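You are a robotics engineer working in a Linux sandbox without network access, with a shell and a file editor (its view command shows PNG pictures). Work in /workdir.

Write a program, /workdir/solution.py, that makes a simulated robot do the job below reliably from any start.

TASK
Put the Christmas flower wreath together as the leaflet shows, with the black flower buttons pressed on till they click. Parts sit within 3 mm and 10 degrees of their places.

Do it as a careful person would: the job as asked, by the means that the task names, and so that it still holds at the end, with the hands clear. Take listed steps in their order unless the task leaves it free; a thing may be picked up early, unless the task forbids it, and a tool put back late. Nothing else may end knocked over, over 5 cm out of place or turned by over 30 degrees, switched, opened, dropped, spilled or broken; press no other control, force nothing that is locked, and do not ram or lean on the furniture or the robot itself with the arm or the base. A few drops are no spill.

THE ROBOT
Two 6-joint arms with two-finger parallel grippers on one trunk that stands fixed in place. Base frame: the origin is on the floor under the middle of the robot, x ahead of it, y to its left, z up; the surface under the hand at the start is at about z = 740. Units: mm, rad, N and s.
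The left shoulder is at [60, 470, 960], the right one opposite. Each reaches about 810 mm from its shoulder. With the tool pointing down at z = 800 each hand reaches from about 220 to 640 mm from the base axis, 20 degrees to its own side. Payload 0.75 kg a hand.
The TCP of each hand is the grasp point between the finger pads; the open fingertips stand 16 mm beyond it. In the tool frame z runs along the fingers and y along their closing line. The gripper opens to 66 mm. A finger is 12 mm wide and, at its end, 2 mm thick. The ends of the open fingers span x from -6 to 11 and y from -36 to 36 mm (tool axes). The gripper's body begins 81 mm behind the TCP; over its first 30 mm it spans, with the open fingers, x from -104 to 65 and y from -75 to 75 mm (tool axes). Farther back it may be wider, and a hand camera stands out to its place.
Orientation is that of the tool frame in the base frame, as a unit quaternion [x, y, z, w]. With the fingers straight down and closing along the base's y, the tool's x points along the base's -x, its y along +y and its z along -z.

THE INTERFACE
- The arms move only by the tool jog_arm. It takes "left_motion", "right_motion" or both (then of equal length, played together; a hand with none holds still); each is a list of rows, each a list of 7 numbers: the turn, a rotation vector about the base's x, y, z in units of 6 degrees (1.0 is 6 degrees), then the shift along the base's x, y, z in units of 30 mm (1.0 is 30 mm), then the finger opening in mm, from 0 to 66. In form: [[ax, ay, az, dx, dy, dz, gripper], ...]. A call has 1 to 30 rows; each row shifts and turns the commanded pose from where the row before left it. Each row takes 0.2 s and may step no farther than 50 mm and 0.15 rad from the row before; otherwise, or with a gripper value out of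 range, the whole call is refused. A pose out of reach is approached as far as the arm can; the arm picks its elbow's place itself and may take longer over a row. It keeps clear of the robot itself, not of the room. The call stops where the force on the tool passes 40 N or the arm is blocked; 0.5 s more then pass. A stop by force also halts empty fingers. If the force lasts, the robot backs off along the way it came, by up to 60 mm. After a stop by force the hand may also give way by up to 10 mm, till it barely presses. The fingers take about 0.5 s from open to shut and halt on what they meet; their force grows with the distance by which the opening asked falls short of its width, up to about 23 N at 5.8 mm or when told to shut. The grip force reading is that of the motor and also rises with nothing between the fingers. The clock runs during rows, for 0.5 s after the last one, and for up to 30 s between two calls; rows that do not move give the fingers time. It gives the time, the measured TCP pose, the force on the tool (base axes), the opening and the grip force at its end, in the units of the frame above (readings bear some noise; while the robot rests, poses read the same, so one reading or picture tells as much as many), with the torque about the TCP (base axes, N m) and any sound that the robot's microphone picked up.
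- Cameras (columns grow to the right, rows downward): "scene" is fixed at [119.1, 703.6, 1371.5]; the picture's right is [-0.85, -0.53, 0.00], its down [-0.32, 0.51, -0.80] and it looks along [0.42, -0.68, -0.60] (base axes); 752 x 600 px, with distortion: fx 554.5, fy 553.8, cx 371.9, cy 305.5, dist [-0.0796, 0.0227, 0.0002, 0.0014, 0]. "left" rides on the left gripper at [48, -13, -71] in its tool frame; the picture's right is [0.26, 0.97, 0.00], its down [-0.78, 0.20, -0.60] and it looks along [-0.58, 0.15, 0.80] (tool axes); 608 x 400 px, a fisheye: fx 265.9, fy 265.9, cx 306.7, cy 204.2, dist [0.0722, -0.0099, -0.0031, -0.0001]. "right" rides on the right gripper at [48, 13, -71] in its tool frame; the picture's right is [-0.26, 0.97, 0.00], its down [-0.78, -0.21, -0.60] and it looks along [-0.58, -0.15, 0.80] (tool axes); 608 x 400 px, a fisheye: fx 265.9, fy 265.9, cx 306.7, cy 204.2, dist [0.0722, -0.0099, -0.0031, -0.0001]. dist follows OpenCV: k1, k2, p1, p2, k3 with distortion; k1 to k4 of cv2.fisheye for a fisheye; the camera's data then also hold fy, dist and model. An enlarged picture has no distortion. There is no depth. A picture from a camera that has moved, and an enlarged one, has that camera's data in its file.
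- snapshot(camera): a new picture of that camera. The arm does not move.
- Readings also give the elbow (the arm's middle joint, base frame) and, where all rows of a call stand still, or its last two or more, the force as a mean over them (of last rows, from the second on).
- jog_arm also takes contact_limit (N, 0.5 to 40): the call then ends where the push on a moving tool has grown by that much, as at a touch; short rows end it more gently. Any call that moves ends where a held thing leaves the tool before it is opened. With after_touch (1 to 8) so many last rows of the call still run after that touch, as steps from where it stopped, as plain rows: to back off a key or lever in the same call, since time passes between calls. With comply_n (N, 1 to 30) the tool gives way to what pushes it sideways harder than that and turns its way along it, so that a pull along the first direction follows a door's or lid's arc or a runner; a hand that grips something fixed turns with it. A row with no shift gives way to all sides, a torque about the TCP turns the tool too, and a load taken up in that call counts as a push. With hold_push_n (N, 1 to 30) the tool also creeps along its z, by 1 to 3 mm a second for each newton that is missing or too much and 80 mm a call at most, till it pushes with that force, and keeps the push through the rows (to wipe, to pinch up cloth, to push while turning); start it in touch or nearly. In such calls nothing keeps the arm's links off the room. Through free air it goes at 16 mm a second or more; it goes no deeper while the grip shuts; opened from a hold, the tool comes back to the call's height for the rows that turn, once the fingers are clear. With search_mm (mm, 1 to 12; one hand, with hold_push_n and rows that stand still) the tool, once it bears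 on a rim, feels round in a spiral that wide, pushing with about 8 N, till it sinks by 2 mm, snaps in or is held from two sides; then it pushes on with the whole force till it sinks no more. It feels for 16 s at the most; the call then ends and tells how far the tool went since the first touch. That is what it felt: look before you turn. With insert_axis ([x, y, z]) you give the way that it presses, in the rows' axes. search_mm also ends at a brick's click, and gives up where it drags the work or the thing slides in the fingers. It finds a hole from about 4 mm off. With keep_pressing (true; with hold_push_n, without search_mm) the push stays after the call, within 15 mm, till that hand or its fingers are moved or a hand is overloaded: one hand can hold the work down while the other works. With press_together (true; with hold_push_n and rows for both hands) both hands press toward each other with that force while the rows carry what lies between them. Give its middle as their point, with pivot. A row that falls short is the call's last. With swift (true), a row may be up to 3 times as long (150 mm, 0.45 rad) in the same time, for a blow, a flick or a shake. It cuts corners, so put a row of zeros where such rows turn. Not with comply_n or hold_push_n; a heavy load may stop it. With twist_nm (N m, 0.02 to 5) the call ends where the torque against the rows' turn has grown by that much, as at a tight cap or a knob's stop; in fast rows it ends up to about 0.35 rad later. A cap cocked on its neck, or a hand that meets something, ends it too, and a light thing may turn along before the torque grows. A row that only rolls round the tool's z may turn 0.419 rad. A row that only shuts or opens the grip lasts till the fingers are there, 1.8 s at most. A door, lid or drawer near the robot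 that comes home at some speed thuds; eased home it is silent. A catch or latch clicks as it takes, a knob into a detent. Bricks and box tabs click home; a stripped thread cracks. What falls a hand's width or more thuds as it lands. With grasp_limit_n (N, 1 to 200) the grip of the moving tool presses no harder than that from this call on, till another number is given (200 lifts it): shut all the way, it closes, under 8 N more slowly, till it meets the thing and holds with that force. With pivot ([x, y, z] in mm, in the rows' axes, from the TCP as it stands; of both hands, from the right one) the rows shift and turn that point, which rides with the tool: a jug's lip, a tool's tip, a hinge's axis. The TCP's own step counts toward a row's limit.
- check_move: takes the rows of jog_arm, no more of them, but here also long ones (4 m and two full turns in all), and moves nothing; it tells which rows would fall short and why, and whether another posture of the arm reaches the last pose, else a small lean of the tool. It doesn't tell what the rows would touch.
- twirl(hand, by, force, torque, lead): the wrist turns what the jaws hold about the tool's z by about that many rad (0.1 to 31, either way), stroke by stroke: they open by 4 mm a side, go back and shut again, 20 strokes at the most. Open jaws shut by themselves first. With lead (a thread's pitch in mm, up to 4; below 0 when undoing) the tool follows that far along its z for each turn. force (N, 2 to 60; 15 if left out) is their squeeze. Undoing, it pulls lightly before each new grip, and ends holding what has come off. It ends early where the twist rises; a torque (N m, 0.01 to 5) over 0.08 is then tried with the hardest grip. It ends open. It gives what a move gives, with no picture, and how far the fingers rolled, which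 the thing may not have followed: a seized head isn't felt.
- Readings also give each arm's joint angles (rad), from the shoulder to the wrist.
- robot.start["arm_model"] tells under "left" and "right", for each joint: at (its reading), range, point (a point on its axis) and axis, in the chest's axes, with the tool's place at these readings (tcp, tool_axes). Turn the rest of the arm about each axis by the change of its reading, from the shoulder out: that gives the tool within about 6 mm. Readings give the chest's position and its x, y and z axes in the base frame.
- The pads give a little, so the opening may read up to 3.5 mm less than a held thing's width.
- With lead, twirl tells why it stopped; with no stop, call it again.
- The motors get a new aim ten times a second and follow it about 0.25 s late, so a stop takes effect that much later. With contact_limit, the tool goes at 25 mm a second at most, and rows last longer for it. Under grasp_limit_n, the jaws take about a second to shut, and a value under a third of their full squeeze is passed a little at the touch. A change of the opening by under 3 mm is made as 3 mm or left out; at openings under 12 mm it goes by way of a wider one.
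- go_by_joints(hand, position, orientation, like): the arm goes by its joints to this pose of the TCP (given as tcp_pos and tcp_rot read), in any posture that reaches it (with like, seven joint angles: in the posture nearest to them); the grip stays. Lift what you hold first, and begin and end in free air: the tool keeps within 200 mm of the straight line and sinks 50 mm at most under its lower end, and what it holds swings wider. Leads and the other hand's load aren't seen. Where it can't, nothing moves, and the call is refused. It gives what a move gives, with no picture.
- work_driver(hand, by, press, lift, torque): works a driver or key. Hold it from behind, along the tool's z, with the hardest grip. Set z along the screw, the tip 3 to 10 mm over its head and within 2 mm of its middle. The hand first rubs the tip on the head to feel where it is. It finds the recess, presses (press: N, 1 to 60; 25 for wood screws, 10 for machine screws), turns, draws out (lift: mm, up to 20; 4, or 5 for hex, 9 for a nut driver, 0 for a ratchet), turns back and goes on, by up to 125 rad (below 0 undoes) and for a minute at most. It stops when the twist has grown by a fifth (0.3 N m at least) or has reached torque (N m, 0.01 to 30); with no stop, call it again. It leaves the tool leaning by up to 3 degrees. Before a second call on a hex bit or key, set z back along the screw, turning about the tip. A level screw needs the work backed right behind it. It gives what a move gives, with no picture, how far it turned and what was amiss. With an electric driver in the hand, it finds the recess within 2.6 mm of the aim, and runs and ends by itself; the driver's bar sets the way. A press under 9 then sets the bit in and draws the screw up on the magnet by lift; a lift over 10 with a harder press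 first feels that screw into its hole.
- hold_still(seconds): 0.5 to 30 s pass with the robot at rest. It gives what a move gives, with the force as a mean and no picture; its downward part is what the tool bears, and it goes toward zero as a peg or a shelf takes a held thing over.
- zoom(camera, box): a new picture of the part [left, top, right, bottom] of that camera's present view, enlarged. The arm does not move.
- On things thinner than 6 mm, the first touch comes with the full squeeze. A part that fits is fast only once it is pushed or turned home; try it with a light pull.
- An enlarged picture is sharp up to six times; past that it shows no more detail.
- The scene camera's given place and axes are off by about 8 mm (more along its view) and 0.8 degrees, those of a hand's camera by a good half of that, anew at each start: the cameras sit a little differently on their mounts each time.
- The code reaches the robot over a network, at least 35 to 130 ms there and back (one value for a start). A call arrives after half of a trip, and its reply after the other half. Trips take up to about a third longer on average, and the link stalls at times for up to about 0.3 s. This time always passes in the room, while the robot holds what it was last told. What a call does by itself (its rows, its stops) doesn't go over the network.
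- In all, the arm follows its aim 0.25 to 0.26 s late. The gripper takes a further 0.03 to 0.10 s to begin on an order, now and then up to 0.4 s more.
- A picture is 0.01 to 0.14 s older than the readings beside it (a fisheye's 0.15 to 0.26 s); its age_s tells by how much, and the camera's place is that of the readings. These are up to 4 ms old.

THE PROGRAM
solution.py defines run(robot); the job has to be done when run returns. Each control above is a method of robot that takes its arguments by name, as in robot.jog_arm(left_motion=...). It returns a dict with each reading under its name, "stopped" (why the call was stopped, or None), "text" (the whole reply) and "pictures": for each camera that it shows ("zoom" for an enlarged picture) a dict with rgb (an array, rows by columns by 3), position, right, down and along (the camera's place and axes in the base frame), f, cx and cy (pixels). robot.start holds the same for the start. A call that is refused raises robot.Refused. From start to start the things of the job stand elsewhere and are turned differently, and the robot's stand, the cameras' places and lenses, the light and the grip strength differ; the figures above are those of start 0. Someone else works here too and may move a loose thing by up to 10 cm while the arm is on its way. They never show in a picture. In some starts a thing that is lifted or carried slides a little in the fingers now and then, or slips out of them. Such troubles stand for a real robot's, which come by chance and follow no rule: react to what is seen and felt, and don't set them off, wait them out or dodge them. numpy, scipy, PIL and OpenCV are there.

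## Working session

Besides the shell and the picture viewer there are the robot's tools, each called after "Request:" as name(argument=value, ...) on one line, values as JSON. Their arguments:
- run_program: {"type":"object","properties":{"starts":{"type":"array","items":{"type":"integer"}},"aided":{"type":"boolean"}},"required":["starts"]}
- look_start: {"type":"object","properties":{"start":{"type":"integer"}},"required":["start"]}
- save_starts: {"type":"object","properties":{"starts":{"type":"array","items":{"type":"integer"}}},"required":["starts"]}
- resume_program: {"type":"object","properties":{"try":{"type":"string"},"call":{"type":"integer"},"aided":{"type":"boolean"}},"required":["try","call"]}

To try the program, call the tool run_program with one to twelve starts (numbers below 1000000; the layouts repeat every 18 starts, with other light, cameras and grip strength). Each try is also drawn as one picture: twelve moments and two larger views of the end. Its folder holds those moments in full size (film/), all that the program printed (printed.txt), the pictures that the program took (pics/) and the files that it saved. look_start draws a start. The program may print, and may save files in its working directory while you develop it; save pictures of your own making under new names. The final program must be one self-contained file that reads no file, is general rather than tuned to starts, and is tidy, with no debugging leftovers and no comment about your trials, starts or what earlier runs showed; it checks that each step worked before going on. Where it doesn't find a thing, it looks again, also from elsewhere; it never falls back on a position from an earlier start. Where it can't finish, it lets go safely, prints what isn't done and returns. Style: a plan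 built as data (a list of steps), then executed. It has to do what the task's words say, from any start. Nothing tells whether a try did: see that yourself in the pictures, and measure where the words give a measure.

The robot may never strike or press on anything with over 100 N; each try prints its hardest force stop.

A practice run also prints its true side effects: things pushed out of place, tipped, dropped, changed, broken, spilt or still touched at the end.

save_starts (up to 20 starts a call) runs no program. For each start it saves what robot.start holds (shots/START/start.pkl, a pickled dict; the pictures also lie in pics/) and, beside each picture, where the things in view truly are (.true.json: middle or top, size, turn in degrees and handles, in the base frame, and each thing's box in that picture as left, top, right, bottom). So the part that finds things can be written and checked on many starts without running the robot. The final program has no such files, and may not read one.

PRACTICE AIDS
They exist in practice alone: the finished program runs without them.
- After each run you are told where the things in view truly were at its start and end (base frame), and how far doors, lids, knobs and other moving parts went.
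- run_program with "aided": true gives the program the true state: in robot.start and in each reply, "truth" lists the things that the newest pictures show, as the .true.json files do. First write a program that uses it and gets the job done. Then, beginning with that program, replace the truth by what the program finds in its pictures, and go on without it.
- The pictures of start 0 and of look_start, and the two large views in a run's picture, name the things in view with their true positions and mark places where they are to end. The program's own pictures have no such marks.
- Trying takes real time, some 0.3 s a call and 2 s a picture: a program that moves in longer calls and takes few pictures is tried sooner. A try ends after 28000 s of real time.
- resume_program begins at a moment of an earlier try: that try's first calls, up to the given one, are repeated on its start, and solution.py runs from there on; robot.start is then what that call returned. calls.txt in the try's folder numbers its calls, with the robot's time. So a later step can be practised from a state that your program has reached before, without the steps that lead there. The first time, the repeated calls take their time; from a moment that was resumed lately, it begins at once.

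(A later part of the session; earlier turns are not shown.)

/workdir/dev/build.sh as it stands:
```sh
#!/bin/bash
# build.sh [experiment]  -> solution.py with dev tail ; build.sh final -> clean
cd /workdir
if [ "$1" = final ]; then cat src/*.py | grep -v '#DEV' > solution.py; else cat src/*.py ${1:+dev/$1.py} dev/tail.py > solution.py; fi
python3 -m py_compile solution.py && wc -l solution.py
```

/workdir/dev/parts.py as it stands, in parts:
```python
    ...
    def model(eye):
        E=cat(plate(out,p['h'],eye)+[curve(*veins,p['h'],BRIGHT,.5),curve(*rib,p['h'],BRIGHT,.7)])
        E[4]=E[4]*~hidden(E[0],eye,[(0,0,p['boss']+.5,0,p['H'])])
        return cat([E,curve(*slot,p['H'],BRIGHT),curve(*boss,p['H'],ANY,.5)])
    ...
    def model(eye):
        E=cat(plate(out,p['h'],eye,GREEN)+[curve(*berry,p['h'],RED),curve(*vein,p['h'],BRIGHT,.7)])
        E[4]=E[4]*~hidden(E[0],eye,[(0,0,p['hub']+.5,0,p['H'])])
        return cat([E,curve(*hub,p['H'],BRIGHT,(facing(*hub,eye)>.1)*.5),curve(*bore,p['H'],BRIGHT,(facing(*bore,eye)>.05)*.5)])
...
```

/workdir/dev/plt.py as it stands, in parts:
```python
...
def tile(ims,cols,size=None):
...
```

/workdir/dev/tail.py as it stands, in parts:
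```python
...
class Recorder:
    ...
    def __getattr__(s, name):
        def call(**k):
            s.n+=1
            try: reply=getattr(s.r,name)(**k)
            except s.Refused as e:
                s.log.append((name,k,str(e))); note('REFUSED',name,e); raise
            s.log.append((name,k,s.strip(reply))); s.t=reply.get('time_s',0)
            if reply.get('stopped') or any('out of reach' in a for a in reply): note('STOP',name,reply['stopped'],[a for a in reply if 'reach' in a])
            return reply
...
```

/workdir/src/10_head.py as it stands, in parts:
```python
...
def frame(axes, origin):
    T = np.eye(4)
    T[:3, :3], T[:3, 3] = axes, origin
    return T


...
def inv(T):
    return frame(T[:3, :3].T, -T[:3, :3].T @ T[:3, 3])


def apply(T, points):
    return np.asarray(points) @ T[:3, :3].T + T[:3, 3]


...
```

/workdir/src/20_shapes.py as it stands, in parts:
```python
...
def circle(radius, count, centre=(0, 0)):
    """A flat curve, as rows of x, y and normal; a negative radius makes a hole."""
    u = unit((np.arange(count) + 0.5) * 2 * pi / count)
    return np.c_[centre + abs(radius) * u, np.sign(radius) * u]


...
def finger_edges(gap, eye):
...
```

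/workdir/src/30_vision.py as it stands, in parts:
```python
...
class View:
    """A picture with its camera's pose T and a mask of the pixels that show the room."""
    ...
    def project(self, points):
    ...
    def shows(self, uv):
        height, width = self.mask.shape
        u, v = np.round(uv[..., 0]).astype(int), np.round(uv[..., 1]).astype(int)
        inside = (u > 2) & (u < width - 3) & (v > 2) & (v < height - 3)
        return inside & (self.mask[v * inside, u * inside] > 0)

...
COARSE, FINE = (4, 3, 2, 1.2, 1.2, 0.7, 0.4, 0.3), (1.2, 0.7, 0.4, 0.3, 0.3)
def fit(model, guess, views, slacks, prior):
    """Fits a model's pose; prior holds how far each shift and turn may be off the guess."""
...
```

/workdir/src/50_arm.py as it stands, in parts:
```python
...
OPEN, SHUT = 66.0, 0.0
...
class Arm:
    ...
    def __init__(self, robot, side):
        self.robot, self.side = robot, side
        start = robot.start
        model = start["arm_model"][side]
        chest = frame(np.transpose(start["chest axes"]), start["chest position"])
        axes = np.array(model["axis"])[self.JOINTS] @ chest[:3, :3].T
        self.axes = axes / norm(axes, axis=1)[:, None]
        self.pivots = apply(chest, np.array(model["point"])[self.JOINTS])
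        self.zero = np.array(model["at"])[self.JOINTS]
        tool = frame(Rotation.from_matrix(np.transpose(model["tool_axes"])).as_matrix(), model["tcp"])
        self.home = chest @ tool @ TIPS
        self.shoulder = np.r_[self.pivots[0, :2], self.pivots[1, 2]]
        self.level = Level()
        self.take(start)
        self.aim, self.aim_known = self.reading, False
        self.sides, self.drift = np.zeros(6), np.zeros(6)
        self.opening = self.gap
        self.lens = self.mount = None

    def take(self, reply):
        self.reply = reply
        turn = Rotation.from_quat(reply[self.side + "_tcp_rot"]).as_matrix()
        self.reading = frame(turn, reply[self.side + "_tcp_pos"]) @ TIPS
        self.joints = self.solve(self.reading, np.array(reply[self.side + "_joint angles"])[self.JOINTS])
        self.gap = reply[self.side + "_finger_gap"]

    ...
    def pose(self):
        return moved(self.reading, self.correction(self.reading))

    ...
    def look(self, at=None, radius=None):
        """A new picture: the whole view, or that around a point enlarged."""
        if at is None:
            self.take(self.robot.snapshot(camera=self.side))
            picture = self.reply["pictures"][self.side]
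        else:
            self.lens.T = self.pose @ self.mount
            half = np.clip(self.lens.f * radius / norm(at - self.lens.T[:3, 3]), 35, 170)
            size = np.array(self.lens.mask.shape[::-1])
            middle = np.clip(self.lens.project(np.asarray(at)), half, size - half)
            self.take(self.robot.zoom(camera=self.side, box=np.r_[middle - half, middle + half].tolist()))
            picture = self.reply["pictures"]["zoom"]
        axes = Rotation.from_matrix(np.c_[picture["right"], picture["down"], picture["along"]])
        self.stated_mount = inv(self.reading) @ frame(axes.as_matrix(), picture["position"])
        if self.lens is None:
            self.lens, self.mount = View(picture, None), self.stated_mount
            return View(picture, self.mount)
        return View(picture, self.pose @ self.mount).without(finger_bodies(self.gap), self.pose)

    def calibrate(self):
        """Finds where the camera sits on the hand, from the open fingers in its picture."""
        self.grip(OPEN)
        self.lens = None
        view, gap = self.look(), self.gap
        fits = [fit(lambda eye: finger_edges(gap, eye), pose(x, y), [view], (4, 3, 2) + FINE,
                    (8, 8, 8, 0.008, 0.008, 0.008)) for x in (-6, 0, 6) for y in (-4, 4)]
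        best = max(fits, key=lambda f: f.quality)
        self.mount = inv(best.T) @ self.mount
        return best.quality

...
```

Request:
run_program(starts=[0,1,2,3,4,5,6,7,8], aided=true)

```text
start 0: the program ran to its end; ended at 7 s after 4 calls; force stops 0; side effects: none; picture: runs/009_start0/film.png
truly, at the start (base frame, mm): wreath ring middle [527.0, -50.0, 759.0], turned -88.0 degrees; wooden leaf pair middle [363.0, 386.0, 760.0], turned -171.0 degrees; pink wooden flower middle [541.0, 350.0, 760.0], turned 99.0 degrees; holly collar middle [369.0, -314.0, 761.0], turned 131.0 degrees; red battery candle middle [535.0, -248.0, 794.0], turned 101.0 degrees; wooden leaf pair middle [373.0, 323.0, 760.0], turned -171.0 degrees; orange wooden flower middle [455.0, 402.0, 760.0], turned 124.0 degrees; holly collar middle [388.0, -412.0, 761.0], turned 131.0 degrees; red battery candle middle [545.0, -303.0, 794.0], turned 101.0 degrees; wooden leaf pair middle [383.0, 260.0, 760.0], turned -171.0 degrees; teal wooden flower middle [475.0, 275.0, 760.0], turned 149.0 degrees; holly collar middle [458.0, -297.0, 761.0], turned 131.0 degrees; red battery candle middle [556.0, -358.0, 794.0], turned 101.0 degrees; wooden leaf pair middle [393.0, 196.0, 760.0], turned -171.0 degrees; yellow wooden flower middle [559.0, 222.0, 760.0], turned 174.0 degrees; holly collar middle [476.0, -395.0, 761.0], turned 131.0 degrees
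truly, at the end (base frame, mm): wreath ring middle [527.0, -50.0, 759.0], turned -88.0 degrees; wooden leaf pair middle [363.0, 386.0, 760.0], turned -171.0 degrees; pink wooden flower middle [541.0, 350.0, 760.0], turned 99.0 degrees; holly collar middle [369.0, -314.0, 761.0], turned 131.0 degrees; red battery candle middle [535.0, -248.0, 794.0], turned 101.0 degrees; wooden leaf pair middle [373.0, 323.0, 760.0], turned -171.0 degrees; orange wooden flower middle [455.0, 402.0, 760.0], turned 124.0 degrees; holly collar middle [388.0, -412.0, 761.0], turned 131.0 degrees; red battery candle middle [545.0, -303.0, 794.0], turned 101.0 degrees; wooden leaf pair middle [383.0, 260.0, 760.0], turned -171.0 degrees; teal wooden flower middle [475.0, 275.0, 760.0], turned 149.0 degrees; holly collar middle [458.0, -297.0, 761.0], turned 131.0 degrees; red battery candle middle [556.0, -358.0, 794.0], turned 101.0 degrees; wooden leaf pair middle [393.0, 196.0, 760.0], turned -171.0 degrees; holly collar middle [476.0, -395.0, 761.0], turned 131.0 degrees; red battery candle middle [566.0, -413.0, 794.0], turned 101.0 degrees
n
    a.regain_aim(); a.move(park(a)); note('calib',a.calibrate(),a.mount[:3,3])
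                                                  ~~~~~~~~~~~^^
  File "solution.py", line 694, in calibrate
    view, gap = self.look(), self.gap
                ~~~~~~~~~^^
  File "solution.py", line 674, in look
    self.take(self.robot.snapshot(camera=self.side))
    ~~~~~~~~~^^^^^^^^^^^^^^^^^^^^^^^^^^^^^^^^^^^^^^^
  File "solution.py", line 520, in take
    turn = Rotation.from_quat(reply[self.side + "_tcp_rot"]).as_matrix()
                              ~~~~~^^^^^^^^^^^^^^^^^^^^^^^^
KeyError: 'left_tcp_rot'

start 1: the program ran to its end; ended at 1 s after 2 calls; force stops 0; side effects: none; picture: runs/009_start1/film.png
truly, at the start (base frame, mm): wreath ring middle [434.0, 46.0, 759.0], turned -87.0 degrees; wooden leaf pair middle [305.0, 444.0, 760.0], turned -176.0 degrees; pink wooden flower middle [480.0, 395.0, 760.0], turned 94.0 degrees; holly collar middle [355.0, -251.0, 761.0], turned 133.0 degrees; red battery candle middle [517.0, -177.0, 794.0], turned 103.0 degrees; wooden leaf pair middle [310.0, 380.0, 760.0], turned -176.0 degrees; orange wooden flower middle [398.0, 453.0, 760.0], turned 119.0 degrees; holly collar middle [379.0, -349.0, 761.0], turned 133.0 degrees; red battery candle middle [531.0, -232.0, 794.0], turned 103.0 degrees; wooden leaf pair middle [315.0, 317.0, 760.0], turned -176.0 degrees; teal wooden flower middle [408.0, 325.0, 760.0], turned 144.0 degrees; holly collar middle [443.0, -230.0, 761.0], turned 133.0 degrees; red battery candle middle [544.0, -286.0, 794.0], turned 103.0 degrees; wooden leaf pair middle [320.0, 253.0, 760.0], turned -176.0 degrees; yellow wooden flower middle [488.0, 266.0, 760.0], turned 169.0 degrees; holly collar middle [466.0, -328.0, 761.0], turned 133.0 degrees
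truly, at the end (base frame, mm): wreath ring middle [434.0, 46.0, 759.0], turned -87.0 degrees; wooden leaf pair middle [305.0, 444.0, 760.0], turned -176.0 degrees; pink wooden flower middle [480.0, 395.0, 760.0], turned 94.0 degrees; holly collar middle [355.0, -251.0, 761.0], turned 133.0 degrees; red battery candle middle [517.0, -177.0, 794.0], turned 103.0 degrees; wooden leaf pair middle [310.0, 380.0, 760.0], turned -176.0 degrees; orange wooden flower middle [398.0, 453.0, 760.0], turned 119.0 degrees; holly collar middle [379.0, -349.0, 761.0], turned 133.0 degrees; red battery candle middle [531.0, -232.0, 794.0], turned 103.0 degrees; wooden leaf pair middle [315.0, 317.0, 760.0], turned -176.0 degrees; teal wooden flower middle [408.0, 325.0, 760.0], turned 144.0 degrees; holly collar middle [443.0, -230.0, 761.0], turned 133.0 degrees; red battery candle middle [544.0, -286.0, 794.0], turned 103.0 degrees; wooden leaf pair middle [320.0, 253.0, 760.0], turned -176.0 degrees; yellow wooden flower middle [488.0, 266.0, 760.0], turned 169.0 degrees; holly collar middle [466.0, -328.0, 761.0], turned 133.0 degrees
jog(aims, rest=1)
  File "solution.py", line 599, in jog
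    self.take(self.robot.jog_arm(**{self.side + "_motion": rows[first:first + 30]}, **options))
              ~~~~~~~~~~~~~~~~~~^^^^^^^^^^^^^^^^^^^^^^^^^^^^^^^^^^^^^^^^^^^^^^^^^^^^^^^^^^^^^^
  File "solution.py", line 756, in call
    try: reply=getattr(s.r,name)(**k)
               ~~~~~~~~~~~~~~~~~^^^^^
           ~~~~~~~~~~~~^^
Refused: 66.1 is not a number from 0 to 66

start 2: the program ran to its end; ended at 7 s after 4 calls; force stops 0; side effects: none; picture: runs/009_start2/film.png
truly, at the start (base frame, mm): wreath ring middle [488.0, -1.0, 759.0], turned -93.0 degrees; wooden leaf pair middle [355.0, 399.0, 760.0], turned -180.0 degrees; pink wooden flower middle [525.0, 337.0, 760.0], turned 90.0 degrees; holly collar middle [335.0, -240.0, 761.0], turned 119.0 degrees; red battery candle middle [510.0, -210.0, 794.0], turned 89.0 degrees; wooden leaf pair middle [355.0, 335.0, 760.0], turned -180.0 degrees; orange wooden flower middle [448.0, 400.0, 760.0], turned 115.0 degrees; holly collar middle [332.0, -340.0, 761.0], turned 119.0 degrees; red battery candle middle [509.0, -266.0, 794.0], turned 89.0 degrees; wooden leaf pair middle [355.0, 271.0, 760.0], turned -180.0 degrees; teal wooden flower middle [448.0, 272.0, 760.0], turned 140.0 degrees; holly collar middle [425.0, -242.0, 761.0], turned 119.0 degrees; red battery candle middle [508.0, -322.0, 794.0], turned 89.0 degrees; wooden leaf pair middle [355.0, 207.0, 760.0], turned -180.0 degrees; yellow wooden flower middle [523.0, 207.0, 760.0], turned 165.0 degrees; holly collar middle [422.0, -342.0, 761.0], turned 119.0 degrees
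truly, at the end (base frame, mm): wreath ring middle [488.0, -1.0, 759.0], turned -93.0 degrees; wooden leaf pair middle [355.0, 399.0, 760.0], turned -180.0 degrees; pink wooden flower middle [525.0, 337.0, 760.0], turned 90.0 degrees; holly collar middle [335.0, -240.0, 761.0], turned 119.0 degrees; red battery candle middle [510.0, -210.0, 794.0], turned 89.0 degrees; wooden leaf pair middle [355.0, 335.0, 760.0], turned -180.0 degrees; orange wooden flower middle [448.0, 400.0, 760.0], turned 115.0 degrees; holly collar middle [332.0, -340.0, 761.0], turned 119.0 degrees; red battery candle middle [509.0, -266.0, 794.0], turned 89.0 degrees; wooden leaf pair middle [355.0, 271.0, 760.0], turned -180.0 degrees; teal wooden flower middle [448.0, 272.0, 760.0], turned 140.0 degrees; holly collar middle [425.0, -242.0, 761.0], turned 119.0 degrees; red battery candle middle [508.0, -322.0, 794.0], turned 89.0 degrees; wooden leaf pair middle [355.0, 207.0, 760.0], turned -180.0 degrees; yellow wooden flower middle [523.0, 207.0, 760.0], turned 165.0 degrees; holly collar middle [422.0, -342.0, 761.0], turned 119.0 degrees
n
    a.regain_aim(); a.move(park(a)); note('calib',a.calibrate(),a.mount[:3,3])
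                                                  ~~~~~~~~~~~^^
  File "solution.py", line 694, in calibrate
    view, gap = self.look(), self.gap
                ~~~~~~~~~^^
  File "solution.py", line 674, in look
    self.take(self.robot.snapshot(camera=self.side))
    ~~~~~~~~~^^^^^^^^^^^^^^^^^^^^^^^^^^^^^^^^^^^^^^^
  File "solution.py", line 520, in take
    turn = Rotation.from_quat(reply[self.side + "_tcp_rot"]).as_matrix()
                              ~~~~~^^^^^^^^^^^^^^^^^^^^^^^^
KeyError: 'left_tcp_rot'

start 3: the program ran to its end; ended at 6 s after 4 calls; force stops 0; side effects: none; picture: runs/009_start3/film.png
truly, at the start (base frame, mm): wreath ring middle [518.0, 57.0, 759.0], turned 86.0 degrees; wooden leaf pair middle [347.0, 469.0, 760.0], turned -178.0 degrees; pink wooden flower middle [519.0, 412.0, 760.0], turned 92.0 degrees; holly collar middle [359.0, -216.0, 761.0], turned 137.0 degrees; red battery candle middle [517.0, -133.0, 794.0], turned 107.0 degrees; wooden leaf pair middle [349.0, 405.0, 760.0], turned -178.0 degrees; orange wooden flower middle [440.0, 474.0, 760.0], turned 117.0 degrees; holly collar middle [388.0, -312.0, 761.0], turned 137.0 degrees; red battery candle middle [533.0, -187.0, 794.0], turned 107.0 degrees; wooden leaf pair middle [351.0, 341.0, 760.0], turned -178.0 degrees; teal wooden flower middle [444.0, 345.0, 760.0], turned 142.0 degrees; holly collar middle [445.0, -190.0, 761.0], turned 137.0 degrees; red battery candle middle [549.0, -240.0, 794.0], turned 107.0 degrees; wooden leaf pair middle [353.0, 277.0, 760.0], turned -178.0 degrees; yellow wooden flower middle [521.0, 283.0, 760.0], turned 167.0 degrees; holly collar middle [474.0, -286.0, 761.0], turned 137.0 degrees
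truly, at the end (base frame, mm): wreath ring middle [518.0, 57.0, 759.0], turned 86.0 degrees; wooden leaf pair middle [347.0, 469.0, 760.0], turned -178.0 degrees; pink wooden flower middle [519.0, 412.0, 760.0], turned 92.0 degrees; holly collar middle [359.0, -216.0, 761.0], turned 137.0 degrees; red battery candle middle [517.0, -133.0, 794.0], turned 107.0 degrees; wooden leaf pair middle [349.0, 405.0, 760.0], turned -178.0 degrees; orange wooden flower middle [440.0, 474.0, 760.0], turned 117.0 degrees; holly collar middle [388.0, -312.0, 761.0], turned 137.0 degrees; red battery candle middle [533.0, -187.0, 794.0], turned 107.0 degrees; wooden leaf pair middle [351.0, 341.0, 760.0], turned -178.0 degrees; teal wooden flower middle [444.0, 345.0, 760.0], turned 142.0 degrees; holly collar middle [445.0, -190.0, 761.0], turned 137.0 degrees; red battery candle middle [549.0, -240.0, 794.0], turned 107.0 degrees; wooden leaf pair middle [353.0, 277.0, 760.0], turned -178.0 degrees; yellow wooden flower middle [521.0, 283.0, 760.0], turned 167.0 degrees; holly collar middle [474.0, -286.0, 761.0], turned 137.0 degrees
n
    a.regain_aim(); a.move(park(a)); note('calib',a.calibrate(),a.mount[:3,3])
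                                                  ~~~~~~~~~~~^^
  File "solution.py", line 694, in calibrate
    view, gap = self.look(), self.gap
                ~~~~~~~~~^^
  File "solution.py", line 674, in look
    self.take(self.robot.snapshot(camera=self.side))
    ~~~~~~~~~^^^^^^^^^^^^^^^^^^^^^^^^^^^^^^^^^^^^^^^
  File "solution.py", line 520, in take
    turn = Rotation.from_quat(reply[self.side + "_tcp_rot"]).as_matrix()
                              ~~~~~^^^^^^^^^^^^^^^^^^^^^^^^
KeyError: 'left_tcp_rot'

start 4: the program ran to its end; ended at 7 s after 4 calls; force stops 0; side effects: none; picture: runs/009_start4/film.png
truly, at the start (base frame, mm): wreath ring middle [475.0, 12.0, 759.0], turned 15.0 degrees; wooden leaf pair middle [346.0, 442.0, 760.0], turned -179.0 degrees; pink wooden flower middle [517.0, 383.0, 760.0], turned 91.0 degrees; holly collar middle [345.0, -240.0, 761.0], turned 120.0 degrees; red battery candle middle [520.0, -206.0, 794.0], turned 90.0 degrees; wooden leaf pair middle [347.0, 378.0, 760.0], turned -179.0 degrees; orange wooden flower middle [439.0, 446.0, 760.0], turned 116.0 degrees; holly collar middle [345.0, -340.0, 761.0], turned 120.0 degrees; red battery candle middle [520.0, -262.0, 794.0], turned 90.0 degrees; wooden leaf pair middle [348.0, 314.0, 760.0], turned -179.0 degrees; teal wooden flower middle [441.0, 317.0, 760.0], turned 141.0 degrees; holly collar middle [435.0, -240.0, 761.0], turned 120.0 degrees; red battery candle middle [520.0, -318.0, 794.0], turned 90.0 degrees; wooden leaf pair middle [349.0, 250.0, 760.0], turned -179.0 degrees; yellow wooden flower middle [517.0, 254.0, 760.0], turned 166.0 degrees; holly collar middle [435.0, -340.0, 761.0], turned 120.0 degrees
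truly, at the end (base frame, mm): wreath ring middle [475.0, 12.0, 759.0], turned 15.0 degrees; wooden leaf pair middle [346.0, 442.0, 760.0], turned -179.0 degrees; pink wooden flower middle [517.0, 383.0, 760.0], turned 91.0 degrees; holly collar middle [345.0, -240.0, 761.0], turned 120.0 degrees; red battery candle middle [520.0, -206.0, 794.0], turned 90.0 degrees; wooden leaf pair middle [347.0, 378.0, 760.0], turned -179.0 degrees; orange wooden flower middle [439.0, 446.0, 760.0], turned 116.0 degrees; holly collar middle [345.0, -340.0, 761.0], turned 120.0 degrees; red battery candle middle [520.0, -262.0, 794.0], turned 90.0 degrees; wooden leaf pair middle [348.0, 314.0, 760.0], turned -179.0 degrees; teal wooden flower middle [441.0, 317.0, 760.0], turned 141.0 degrees; holly collar middle [435.0, -240.0, 761.0], turned 120.0 degrees; red battery candle middle [520.0, -318.0, 794.0], turned 90.0 degrees; wooden leaf pair middle [349.0, 250.0, 760.0], turned -179.0 degrees; yellow wooden flower middle [517.0, 254.0, 760.0], turned 166.0 degrees; holly collar middle [435.0, -340.0, 761.0], turned 120.0 degrees
n
    a.regain_aim(); a.move(park(a)); note('calib',a.calibrate(),a.mount[:3,3])
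                                                  ~~~~~~~~~~~^^
  File "solution.py", line 694, in calibrate
    view, gap = self.look(), self.gap
                ~~~~~~~~~^^
  File "solution.py", line 674, in look
    self.take(self.robot.snapshot(camera=self.side))
    ~~~~~~~~~^^^^^^^^^^^^^^^^^^^^^^^^^^^^^^^^^^^^^^^
  File "solution.py", line 520, in take
    turn = Rotation.from_quat(reply[self.side + "_tcp_rot"]).as_matrix()
                              ~~~~~^^^^^^^^^^^^^^^^^^^^^^^^
KeyError: 'left_tcp_rot'

start 5: the program ran to its end; ended at 6 s after 4 calls; force stops 0; side effects: none; picture: runs/009_start5/film.png
truly, at the start (base frame, mm): wreath ring middle [427.0, 84.0, 759.0], turned 178.0 degrees; wooden leaf pair middle [329.0, 554.0, 760.0], turned 178.0 degrees; pink wooden flower middle [497.0, 486.0, 760.0], turned 88.0 degrees; holly collar middle [329.0, -155.0, 761.0], turned 124.0 degrees; red battery candle middle [501.0, -110.0, 794.0], turned 94.0 degrees; wooden leaf pair middle [327.0, 490.0, 760.0], turned 178.0 degrees; orange wooden flower middle [423.0, 552.0, 760.0], turned 113.0 degrees; holly collar middle [336.0, -255.0, 761.0], turned 124.0 degrees; red battery candle middle [505.0, -165.0, 794.0], turned 94.0 degrees; wooden leaf pair middle [325.0, 426.0, 760.0], turned 178.0 degrees; teal wooden flower middle [418.0, 424.0, 760.0], turned 138.0 degrees; holly collar middle [419.0, -149.0, 761.0], turned 124.0 degrees; red battery candle middle [509.0, -221.0, 794.0], turned 94.0 degrees; wooden leaf pair middle [323.0, 362.0, 760.0], turned 178.0 degrees; yellow wooden flower middle [491.0, 357.0, 760.0], turned 163.0 degrees; holly collar middle [426.0, -249.0, 761.0], turned 124.0 degrees
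truly, at the end (base frame, mm): wreath ring middle [427.0, 84.0, 759.0], turned 178.0 degrees; wooden leaf pair middle [329.0, 554.0, 760.0], turned 178.0 degrees; pink wooden flower middle [497.0, 486.0, 760.0], turned 88.0 degrees; holly collar middle [329.0, -155.0, 761.0], turned 124.0 degrees; red battery candle middle [501.0, -110.0, 794.0], turned 94.0 degrees; wooden leaf pair middle [327.0, 490.0, 760.0], turned 178.0 degrees; orange wooden flower middle [423.0, 552.0, 760.0], turned 113.0 degrees; holly collar middle [336.0, -255.0, 761.0], turned 124.0 degrees; red battery candle middle [505.0, -165.0, 794.0], turned 94.0 degrees; wooden leaf pair middle [325.0, 426.0, 760.0], turned 178.0 degrees; teal wooden flower middle [418.0, 424.0, 760.0], turned 138.0 degrees; holly collar middle [419.0, -149.0, 761.0], turned 124.0 degrees; red battery candle middle [509.0, -221.0, 794.0], turned 94.0 degrees; wooden leaf pair middle [323.0, 362.0, 760.0], turned 178.0 degrees; yellow wooden flower middle [491.0, 357.0, 760.0], turned 163.0 degrees; holly collar middle [426.0, -249.0, 761.0], turned 124.0 degrees
n
    a.regain_aim(); a.move(park(a)); note('calib',a.calibrate(),a.mount[:3,3])
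                                                  ~~~~~~~~~~~^^
  File "solution.py", line 694, in calibrate
    view, gap = self.look(), self.gap
                ~~~~~~~~~^^
  File "solution.py", line 674, in look
    self.take(self.robot.snapshot(camera=self.side))
    ~~~~~~~~~^^^^^^^^^^^^^^^^^^^^^^^^^^^^^^^^^^^^^^^
  File "solution.py", line 520, in take
    turn = Rotation.from_quat(reply[self.side + "_tcp_rot"]).as_matrix()
                              ~~~~~^^^^^^^^^^^^^^^^^^^^^^^^
KeyError: 'left_tcp_rot'

start 6: the program ran to its end; ended at 6 s after 4 calls; force stops 0; side effects: none; picture: runs/009_start6/film.png
truly, at the start (base frame, mm): wreath ring middle [441.0, 91.0, 759.0], turned -88.0 degrees; wooden leaf pair middle [318.0, 514.0, 760.0], turned 179.0 degrees; pink wooden flower middle [487.0, 448.0, 760.0], turned 89.0 degrees; holly collar middle [363.0, -131.0, 761.0], turned 118.0 degrees; red battery candle middle [540.0, -105.0, 794.0], turned 88.0 degrees; wooden leaf pair middle [317.0, 450.0, 760.0], turned 179.0 degrees; orange wooden flower middle [411.0, 514.0, 760.0], turned 114.0 degrees; holly collar middle [359.0, -231.0, 761.0], turned 118.0 degrees; red battery candle middle [537.0, -161.0, 794.0], turned 88.0 degrees; wooden leaf pair middle [316.0, 386.0, 760.0], turned 179.0 degrees; teal wooden flower middle [408.0, 385.0, 760.0], turned 139.0 degrees; holly collar middle [453.0, -135.0, 761.0], turned 118.0 degrees; red battery candle middle [535.0, -217.0, 794.0], turned 88.0 degrees; wooden leaf pair middle [315.0, 322.0, 760.0], turned 179.0 degrees; yellow wooden flower middle [483.0, 319.0, 760.0], turned 164.0 degrees; holly collar middle [449.0, -235.0, 761.0], turned 118.0 degrees
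truly, at the end (base frame, mm): wreath ring middle [441.0, 91.0, 759.0], turned -88.0 degrees; wooden leaf pair middle [318.0, 514.0, 760.0], turned 179.0 degrees; pink wooden flower middle [487.0, 448.0, 760.0], turned 89.0 degrees; holly collar middle [363.0, -131.0, 761.0], turned 118.0 degrees; red battery candle middle [540.0, -105.0, 794.0], turned 88.0 degrees; wooden leaf pair middle [317.0, 450.0, 760.0], turned 179.0 degrees; orange wooden flower middle [411.0, 514.0, 760.0], turned 114.0 degrees; holly collar middle [359.0, -231.0, 761.0], turned 118.0 degrees; red battery candle middle [537.0, -161.0, 794.0], turned 88.0 degrees; wooden leaf pair middle [316.0, 386.0, 760.0], turned 179.0 degrees; teal wooden flower middle [408.0, 385.0, 760.0], turned 139.0 degrees; holly collar middle [453.0, -135.0, 761.0], turned 118.0 degrees; red battery candle middle [535.0, -217.0, 794.0], turned 88.0 degrees; wooden leaf pair middle [315.0, 322.0, 760.0], turned 179.0 degrees; yellow wooden flower middle [483.0, 319.0, 760.0], turned 164.0 degrees; holly collar middle [449.0, -235.0, 761.0], turned 118.0 degrees
n
    a.regain_aim(); a.move(park(a)); note('calib',a.calibrate(),a.mount[:3,3])
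                                                  ~~~~~~~~~~~^^
  File "solution.py", line 694, in calibrate
    view, gap = self.look(), self.gap
                ~~~~~~~~~^^
  File "solution.py", line 674, in look
    self.take(self.robot.snapshot(camera=self.side))
    ~~~~~~~~~^^^^^^^^^^^^^^^^^^^^^^^^^^^^^^^^^^^^^^^
  File "solution.py", line 520, in take
    turn = Rotation.from_quat(reply[self.side + "_tcp_rot"]).as_matrix()
                              ~~~~~^^^^^^^^^^^^^^^^^^^^^^^^
KeyError: 'left_tcp_rot'

start 7: the program ran to its end; ended at 6 s after 4 calls; force stops 0; side effects: none; picture: runs/009_start7/film.png
truly, at the start (base frame, mm): wreath ring middle [479.0, 58.0, 759.0], turned 16.0 degrees; wooden leaf pair middle [412.0, 479.0, 760.0], turned 178.0 degrees; pink wooden flower middle [579.0, 411.0, 760.0], turned 88.0 degrees; holly collar middle [391.0, -186.0, 761.0], turned 120.0 degrees; red battery candle middle [566.0, -150.0, 794.0], turned 90.0 degrees; wooden leaf pair middle [409.0, 415.0, 760.0], turned 178.0 degrees; orange wooden flower middle [505.0, 477.0, 760.0], turned 113.0 degrees; holly collar middle [392.0, -286.0, 761.0], turned 120.0 degrees; red battery candle middle [566.0, -206.0, 794.0], turned 90.0 degrees; wooden leaf pair middle [407.0, 351.0, 760.0], turned 178.0 degrees; teal wooden flower middle [500.0, 349.0, 760.0], turned 138.0 degrees; holly collar middle [481.0, -185.0, 761.0], turned 120.0 degrees; red battery candle middle [567.0, -262.0, 794.0], turned 90.0 degrees; wooden leaf pair middle [405.0, 287.0, 760.0], turned 178.0 degrees; yellow wooden flower middle [573.0, 282.0, 760.0], turned 163.0 degrees; holly collar middle [482.0, -285.0, 761.0], turned 120.0 degrees
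truly, at the end (base frame, mm): wreath ring middle [479.0, 58.0, 759.0], turned 16.0 degrees; wooden leaf pair middle [412.0, 479.0, 760.0], turned 178.0 degrees; pink wooden flower middle [579.0, 411.0, 760.0], turned 88.0 degrees; holly collar middle [391.0, -186.0, 761.0], turned 120.0 degrees; red battery candle middle [566.0, -150.0, 794.0], turned 90.0 degrees; wooden leaf pair middle [409.0, 415.0, 760.0], turned 178.0 degrees; orange wooden flower middle [505.0, 477.0, 760.0], turned 113.0 degrees; holly collar middle [392.0, -286.0, 761.0], turned 120.0 degrees; red battery candle middle [566.0, -206.0, 794.0], turned 90.0 degrees; wooden leaf pair middle [407.0, 351.0, 760.0], turned 178.0 degrees; holly collar middle [481.0, -185.0, 761.0], turned 120.0 degrees; red battery candle middle [567.0, -262.0, 794.0], turned 90.0 degrees; wooden leaf pair middle [405.0, 287.0, 760.0], turned 178.0 degrees; yellow wooden flower middle [573.0, 282.0, 760.0], turned 163.0 degrees; holly collar middle [482.0, -285.0, 761.0], turned 120.0 degrees; red battery candle middle [567.0, -318.0, 794.0], turned 90.0 degrees
n
    a.regain_aim(); a.move(park(a)); note('calib',a.calibrate(),a.mount[:3,3])
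                                                  ~~~~~~~~~~~^^
  File "solution.py", line 694, in calibrate
    view, gap = self.look(), self.gap
                ~~~~~~~~~^^
  File "solution.py", line 674, in look
    self.take(self.robot.snapshot(camera=self.side))
    ~~~~~~~~~^^^^^^^^^^^^^^^^^^^^^^^^^^^^^^^^^^^^^^^
  File "solution.py", line 520, in take
    turn = Rotation.from_quat(reply[self.side + "_tcp_rot"]).as_matrix()
                              ~~~~~^^^^^^^^^^^^^^^^^^^^^^^^
KeyError: 'left_tcp_rot'

start 8: the program ran to its end; ended at 7 s after 4 calls; force stops 0; side effects: none; picture: runs/009_start8/film.png
truly, at the start (base frame, mm): wreath ring middle [497.0, 39.0, 759.0], turned -77.0 degrees; wooden leaf pair middle [402.0, 467.0, 760.0], turned 176.0 degrees; pink wooden flower middle [567.0, 392.0, 760.0], turned 86.0 degrees; holly collar middle [378.0, -203.0, 761.0], turned 122.0 degrees; red battery candle middle [552.0, -161.0, 794.0], turned 92.0 degrees; wooden leaf pair middle [397.0, 403.0, 760.0], turned 176.0 degrees; orange wooden flower middle [495.0, 461.0, 760.0], turned 111.0 degrees; holly collar middle [382.0, -302.0, 761.0], turned 122.0 degrees; red battery candle middle [554.0, -217.0, 794.0], turned 92.0 degrees; wooden leaf pair middle [392.0, 339.0, 760.0], turned 176.0 degrees; teal wooden flower middle [485.0, 333.0, 760.0], turned 136.0 degrees; holly collar middle [468.0, -199.0, 761.0], turned 122.0 degrees; red battery candle middle [556.0, -273.0, 794.0], turned 92.0 degrees; wooden leaf pair middle [388.0, 276.0, 760.0], turned 176.0 degrees; yellow wooden flower middle [556.0, 263.0, 760.0], turned 161.0 degrees; holly collar middle [472.0, -299.0, 761.0], turned 122.0 degrees
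truly, at the end (base frame, mm): wreath ring middle [497.0, 39.0, 759.0], turned -77.0 degrees; wooden leaf pair middle [402.0, 467.0, 760.0], turned 176.0 degrees; pink wooden flower middle [567.0, 392.0, 760.0], turned 86.0 degrees; holly collar middle [378.0, -203.0, 761.0], turned 122.0 degrees; red battery candle middle [552.0, -161.0, 794.0], turned 92.0 degrees; wooden leaf pair middle [397.0, 403.0, 760.0], turned 176.0 degrees; orange wooden flower middle [495.0, 461.0, 760.0], turned 111.0 degrees; holly collar middle [382.0, -302.0, 761.0], turned 122.0 degrees; red battery candle middle [554.0, -217.0, 794.0], turned 92.0 degrees; wooden leaf pair middle [392.0, 339.0, 760.0], turned 176.0 degrees; teal wooden flower middle [485.0, 333.0, 760.0], turned 136.0 degrees; holly collar middle [468.0, -199.0, 761.0], turned 122.0 degrees; red battery candle middle [556.0, -273.0, 794.0], turned 92.0 degrees; wooden leaf pair middle [388.0, 276.0, 760.0], turned 176.0 degrees; yellow wooden flower middle [556.0, 263.0, 760.0], turned 161.0 degrees; holly collar middle [472.0, -299.0, 761.0], turned 122.0 degrees
n
    a.regain_aim(); a.move(park(a)); note('calib',a.calibrate(),a.mount[:3,3])
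                                                  ~~~~~~~~~~~^^
  File "solution.py", line 694, in calibrate
    view, gap = self.look(), self.gap
                ~~~~~~~~~^^
  File "solution.py", line 674, in look
    self.take(self.robot.snapshot(camera=self.side))
    ~~~~~~~~~^^^^^^^^^^^^^^^^^^^^^^^^^^^^^^^^^^^^^^^
  File "solution.py", line 520, in take
    turn = Rotation.from_quat(reply[self.side + "_tcp_rot"]).as_matrix()
                              ~~~~~^^^^^^^^^^^^^^^^^^^^^^^^
KeyError: 'left_tcp_rot'
```

```bash
cd /workdir; python3 - <<'E'
import pickle
f,l=pickle.load(open('runs/009_start0/log.pkl','rb'))
for n,k,r in l: print(n,[a for a in r if not a.startswith('right')], r.get('time_s'))
r=l[-1][2]; print(r['pictures'],r['text']); print(r['truth'][:2], len(r['truth'])); print(l[0][2]['left_tcp_pos'],l[0][2]['left_tcp_rot'],f['left_tcp_pos'],l[0][1])
E
```

```text
go_by_joints ['stopped', 'text', 'time_s', 'left_tcp_pos', 'left_tcp_rot', 'left_wrist_force', 'left_moment', 'left_finger_gap', 'left_gripper_force', 'left_joint angles', 'left_elbow', 'chest position', 'chest axes', 'truth', 'pictures'] 0.8
jog_arm ['stopped', 'text', 'time_s', 'left_tcp_pos', 'left_tcp_rot', 'left_wrist_force', 'left_moment', 'left_finger_gap', 'left_gripper_force', 'left_joint angles', 'left_elbow', "left joints allow a turn about the tool's z of", 'chest position', 'chest axes', 'truth', 'pictures'] 5.4
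jog_arm ['stopped', 'text', 'time_s', 'left_tcp_pos', 'left_tcp_rot', 'left_wrist_force', 'left_mean force', 'left_moment', 'left_finger_gap', 'left_gripper_force', 'left_joint angles', 'left_elbow', "left joints allow a turn about the tool's z of", 'chest position', 'chest axes', 'truth', 'pictures'] 6.6
snapshot ['stopped', 'text', 'taken', 'truth', 'pictures'] None
{'left': {'position': array([ 257.7,  457.5, 1070.8]), 'right': array([-0.2546,  0.967 , -0.0033]), 'down': array([0.7794, 0.2072, 0.5912]), 'along': array([ 0.5724,  0.1479, -0.8065]), 'f': 265.9, 'cx': 306.7, 'cy': 204.2, 'fy': 265.9, 'dist': array([ 0.0722, -0.0099, -0.0031, -0.0001]), 'model': 'fisheye', 'age_s': 0.201}} taken
[{'name': 'wreath ring', 'centre': [527.0, -50.0, 759.0], 'size': [245.0, 267.0, 37.0], 'yaw': -88.0, 'tilt': 0, 'foot_top_z': [740.0, 777.0]}, {'name': 'wooden leaf pair', 'centre': [363.0, 386.0, 760.0], 'size': [77.0, 26.0, 8.0], 'yaw': -171.0, 'tilt': 0, 'foot_top_z': [756.0, 764.0]}] 16
[288.2, 36.7, 1053.3] [0.0, 1.0, 0.007, -0.003] [288.1, 36.6, 1053.2] {'hand': 'left', 'position': [287.601999919162, 38.59303450492881, 1068.540430493618], 'like': [1.087, 0.511, 0.0, 0.857, 0.0, 1.787, 1.086], 'orientation': [-0.0005023527392331847, 0.9999480449479708, -0.008939725723976858, 0.004871996555472456]}
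```

```bash
cd /workdir; python3 - <<'E'
import re
s=open('src/50_arm.py').read()
s=s.replace("self.opening = self.gap\n","self.opening = OPEN\n")
s=s.replace('''            self.take(self.robot.snapshot(camera=self.side))
            picture = self.reply["pictures"][self.side]
''','''            picture = self.robot.snapshot(camera=self.side)["pictures"][self.side]
''')
s=s.replace('''            self.take(self.robot.zoom(camera=self.side, box=np.r_[middle - half, middle + half].tolist()))
            picture = self.reply["pictures"]["zoom"]
        axes = Rotation.from_matrix(np.c_[picture["right"], picture["down"], picture["along"]])
        self.stated_mount = inv(self.reading) @ frame(axes.as_matrix(), picture["position"])
        if self.lens is None:
            self.lens, self.mount = View(picture, None), self.stated_mount
            return View(picture, self.mount)
''','''            box = np.r_[middle - half, middle + half].tolist()
            picture = self.robot.zoom(camera=self.side, box=box)["pictures"]["zoom"]
''')
s=s.replace('''        self.lens = None
        view, gap = self.look(), self.gap
        fits = [fit(lambda eye: finger_edges(gap, eye), pose(x, y), [view], (4, 3, 2) + FINE,
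                    (8, 8, 8, 0.008, 0.008, 0.008)) for x in (-6, 0, 6) for y in (-4, 4)]
        best = max(fits, key=lambda f: f.quality)
        self.mount = inv(best.T) @ self.mount
''','''        picture = self.robot.snapshot(camera=self.side)["pictures"][self.side]
        axes = Rotation.from_matrix(np.c_[picture["right"], picture["down"], picture["along"]])
        self.lens = View(picture, inv(self.reading) @ frame(axes.as_matrix(), picture["position"]))
        fits = [fit(lambda eye: finger_edges(self.gap, eye), pose(x, y), [self.lens], (4, 3, 2) + FINE,
                    (8, 8, 8, 0.008, 0.008, 0.008)) for x in (-6, 0, 6) for y in (-4, 4)]
        best = max(fits, key=lambda f: f.quality)
        self.mount = inv(best.T) @ self.lens.T
''')
open('src/50_arm.py','w').write(s)
s=open('dev/tail.py').read()
s=s.replace("s.t=reply.get('time_s',0)","s.t=reply.get('time_s',s.__dict__.get('t',0))")
open('dev/tail.py','w').write(s)
E
dev/build.sh x1
```

```text
776 solution.py
```

Request:
run_program(starts=[7])

```text
start 7: the program ran to its end; ended at 129 s after 100 calls; force stops 0; side effects: none; picture: runs/010_start7/film.png
truly, at the start (base frame, mm): wreath ring middle [479.0, 58.0, 759.0], turned 16.0 degrees; wooden leaf pair middle [412.0, 479.0, 760.0], turned 178.0 degrees; pink wooden flower middle [579.0, 411.0, 760.0], turned 88.0 degrees; holly collar middle [391.0, -186.0, 761.0], turned 120.0 degrees; red battery candle middle [566.0, -150.0, 794.0], turned 90.0 degrees; wooden leaf pair middle [409.0, 415.0, 760.0], turned 178.0 degrees; orange wooden flower middle [505.0, 477.0, 760.0], turned 113.0 degrees; holly collar middle [392.0, -286.0, 761.0], turned 120.0 degrees; red battery candle middle [566.0, -206.0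, 794.0], turned 90.0 degrees; wooden leaf pair middle [407.0, 351.0, 760.0], turned 178.0 degrees; teal wooden flower middle [500.0, 349.0, 760.0], turned 138.0 degrees; holly collar middle [481.0, -185.0, 761.0], turned 120.0 degrees; red battery candle middle [567.0, -262.0, 794.0], turned 90.0 degrees; wooden leaf pair middle [405.0, 287.0, 760.0], turned 178.0 degrees; yellow wooden flower middle [573.0, 282.0, 760.0], turned 163.0 degrees; holly collar middle [482.0, -285.0, 761.0], turned 120.0 degrees
truly, at the end (base frame, mm): wreath ring middle [479.0, 58.0, 759.0], turned 16.0 degrees; wooden leaf pair middle [412.0, 479.0, 760.0], turned 178.0 degrees; pink wooden flower middle [579.0, 411.0, 760.0], turned 88.0 degrees; holly collar middle [391.0, -186.0, 761.0], turned 120.0 degrees; red battery candle middle [566.0, -150.0, 794.0], turned 90.0 degrees; wooden leaf pair middle [409.0, 415.0, 760.0], turned 178.0 degrees; orange wooden flower middle [505.0, 477.0, 760.0], turned 113.0 degrees; holly collar middle [392.0, -286.0, 761.0], turned 120.0 degrees; red battery candle middle [566.0, -206.0, 794.0], turned 90.0 degrees; wooden leaf pair middle [407.0, 351.0, 760.0], turned 178.0 degrees; teal wooden flower middle [500.0, 349.0, 760.0], turned 138.0 degrees; holly collar middle [481.0, -185.0, 761.0], turned 120.0 degrees; red battery candle middle [567.0, -262.0, 794.0], turned 90.0 degrees; wooden leaf pair middle [405.0, 287.0, 760.0], turned 178.0 degrees; yellow wooden flower middle [573.0, 282.0, 760.0], turned 163.0 degrees; holly collar middle [482.0, -285.0, 761.0], turned 120.0 degrees
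```

```bash
cd /workdir; cat runs/010_start7/notes.txt; ls runs/010_start7/pics | grep png | tr '\n' ' '; cat > dev/rp.py <<'E'
"replay helpers"
import pickle,cv2,numpy as np,glob,sys,os
sys.path[:0]=['/workdir','/workdir/dev']
class End(BaseException): pass
class Refused(Exception): pass
def load(d):
    first,log=pickle.load(open(f'/workdir/runs/{d}/log.pkl','rb')); return first,log
def pic(d,n,cam,meta):
    p=dict(meta); p['rgb']=cv2.imread(f'/workdir/runs/{d}/pics/{n:03d}_{cam}.png')[:,:,::-1].copy(); return p
class Replay:
    Refused=Refused
    def __init__(s,d,stop=None,base=0):
        s.d=d; s.start,s.log=load(d); s.i=0; s.stop=stop or len(s.log); s.base=base
    def __getattr__(s,name):
        def call(**k):
            if s.i>=s.stop: raise End()
            n,kk,r=s.log[s.i]; s.i+=1
            if n!=name: print('DIVERGED at',s.i,n,name); raise End()
            if isinstance(r,str): raise Refused(r)
            r=dict(r)
            if r.get('pictures'): r['pictures']={c:pic(s.d,s.i+s.base,c,m) for c,m in r['pictures'].items()}
            return r
        return call
def draw(S,v,model,T,im=None,k=1,col=(255,0,255)):
    if im is None: im=cv2.resize(v.rgb[:,:,::-1],None,fx=k,fy=k,interpolation=cv2.INTER_CUBIC)
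    E=model(S.apply(S.inv(T),v.T[:3,3])); uv=v.project(S.apply(T,E[:,:3])); ok=(E[:,12]>0)&v.shows(uv)
    for u in (uv[ok]+.5)*k-.5: cv2.circle(im,(int(u[0]*16),int(u[1]*16)),11,col,-1,cv2.LINE_AA,4)
    return im
E
python3 - <<'E'
import sys,glob,cv2; sys.path.insert(0,'/workdir/dev'); import plt
f=[x for x in sorted(glob.glob('/workdir/runs/010_start7/pics/*.png')) if '000_' not in x]
cv2.imwrite('/workdir/pics/a.png',plt.tile([cv2.imread(x) for x in f],4,456))
E
```

```text
[4 6] calib 0.99 [-43.21 -16.31  89.47]
[8 12] calib 0.93 [-47.5   13.52  96.02]
[9 15] view left (430, 330) [445.12 324.29 984.08   6.01  15.9  -20.69] [-1.6  -2.19  2.93] [-1.06  3.5  -0.51  0.   -3.4   2.  ]
[11 17] view left (400, 480) [416.16 480.48 984.08  -0.51  16.99   1.71] [ 0.92  1.53 -0.5 ] [-0.46  3.07 -0.33  0.   -1.33  3.36]
[13 20] view left (580, 330) [534.07 342.35 979.95   0.52   1.93 -15.05] [-0.85  1.75 -1.78] [ 0.75  6.16 -6.33  0.    3.94  0.63]
[15 22] view left (560, 130) [486.79 179.74 968.05  -4.5   -6.62 -34.19] [ 0.66  1.29 -0.71] [ 1.23  5.26 -5.91  0.    3.04  0.63]
[17 25] view left (460, 20) [414.61  71.02 974.89  -2.24  -1.99 -48.34] [-0.72  0.47 -0.9 ] [  2.18   6.79 -10.11  -2.92   4.91   2.04]
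[19 26] view left (330, 150) [340.43 137.65 984.08  12.99  10.97 -49.81] [-0.92 -1.93  1.77] [-0.71  7.92 -8.28 -2.92  5.37 -1.48]
[21 28] view left (330, 0) [306.29  41.23 979.95   1.73   1.   -60.1 ] [1.26 0.94 3.05] [ 0.43  5.3  -2.28 -2.92 -0.63 -1.48]
[32 41] settle 9 [ 1.08 -0.16 -0.39] [-0.28  1.94 -1.08] [0.82 6.27 3.01] [ 0.65  2.72 -3.   -0.09  2.71  1.16]
[41 52] settle 9 [0.59 0.74 1.31] [-0.19  1.45 -1.09] [ 0.87  1.8  -0.59] [ 1.21  4.24  1.9  -1.9   1.68  3.53]
[46 58] settle 5 [-1.52  2.56 -3.26] [-0.08 -0.05  0.03] [ 7.14  0.98 -0.59] [ 1.14  4.42 -3.03  2.46 -0.66 -0.22]
[55 69] settle 9 [-0.92 -1.4   1.  ] [0.57 0.62 0.93] [ 4.42  4.53 -3.26] [ 0.74  4.54 -0.62  1.51 -4.66  1.76]
[58 77] view right (430, -320) [ 444.98 -313.92  984.08   -6.4    15.75   22.1 ] [-1.   -0.67  0.68] [ 2.38  4.59 -5.73  0.    3.05  2.71]
[60 79] view right (560, -230) [ 517.13 -250.6   979.95   -0.87    1.8    25.67] [-0.09  0.02 -0.18] [ 2.3   4.8  -6.4   0.    3.5   2.71]
[62 81] view right (460, 0) [402.67 -67.42 968.05   6.09  -5.18  49.62] [ 0.44 -0.77 -2.41] [ 3.62  4.49 -9.83  0.    6.33  2.71]
[64 83] view right (340, -130) [ 350.27 -117.52  984.08  -13.13   10.8    50.56] [0.96 0.12 2.6 ] [ 4.33  4.16 -4.47  0.    3.26  2.71]
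[66 85] view right (330, 20) [307.07 -21.67 979.95  -1.75   0.96  61.17] [-2.55 -1.39  2.46] [ 2.39  4.16 -4.47  0.   -2.74 -0.74]
[71 91] settle 3 [0.24 1.4  0.98] [0.21 0.07 0.49] [ 0.87 -1.8  -0.27] [-1.44  2.89  1.15  0.88 -2.22 -0.29]
[80 102] settle 9 [-0.01 -0.27  0.88] [0.38 0.2  0.1 ] [-3.65 -6.22 -0.27] [ 0.7   4.56  1.62 -0.93 -2.07  0.35]
[89 113] settle 9 [0.51 0.32 0.3 ] [0.09 0.57 0.7 ] [1.8  0.87 5.08] [ 1.3   5.61 -1.03 -0.93  1.13  2.67]
[98 123] settle 9 [0.58 1.44 0.1 ] [-0.04  0.09  0.52] [-3.55  2.73  5.08] [ 0.45  1.99  2.67  2.49 -0.14 -2.72]
[100 128] cpu 0.80
000_left.png 000_right.png 000_scene.png 005_left.png 010_right.png 012_left.png 015_left.png 017_left.png 020_left.png 022_left.png 024_left.png 027_left.png 068_left.png 072_right.png 074_right.png 077_right.png 079_right.png 081_right.png 120_right.png 
```

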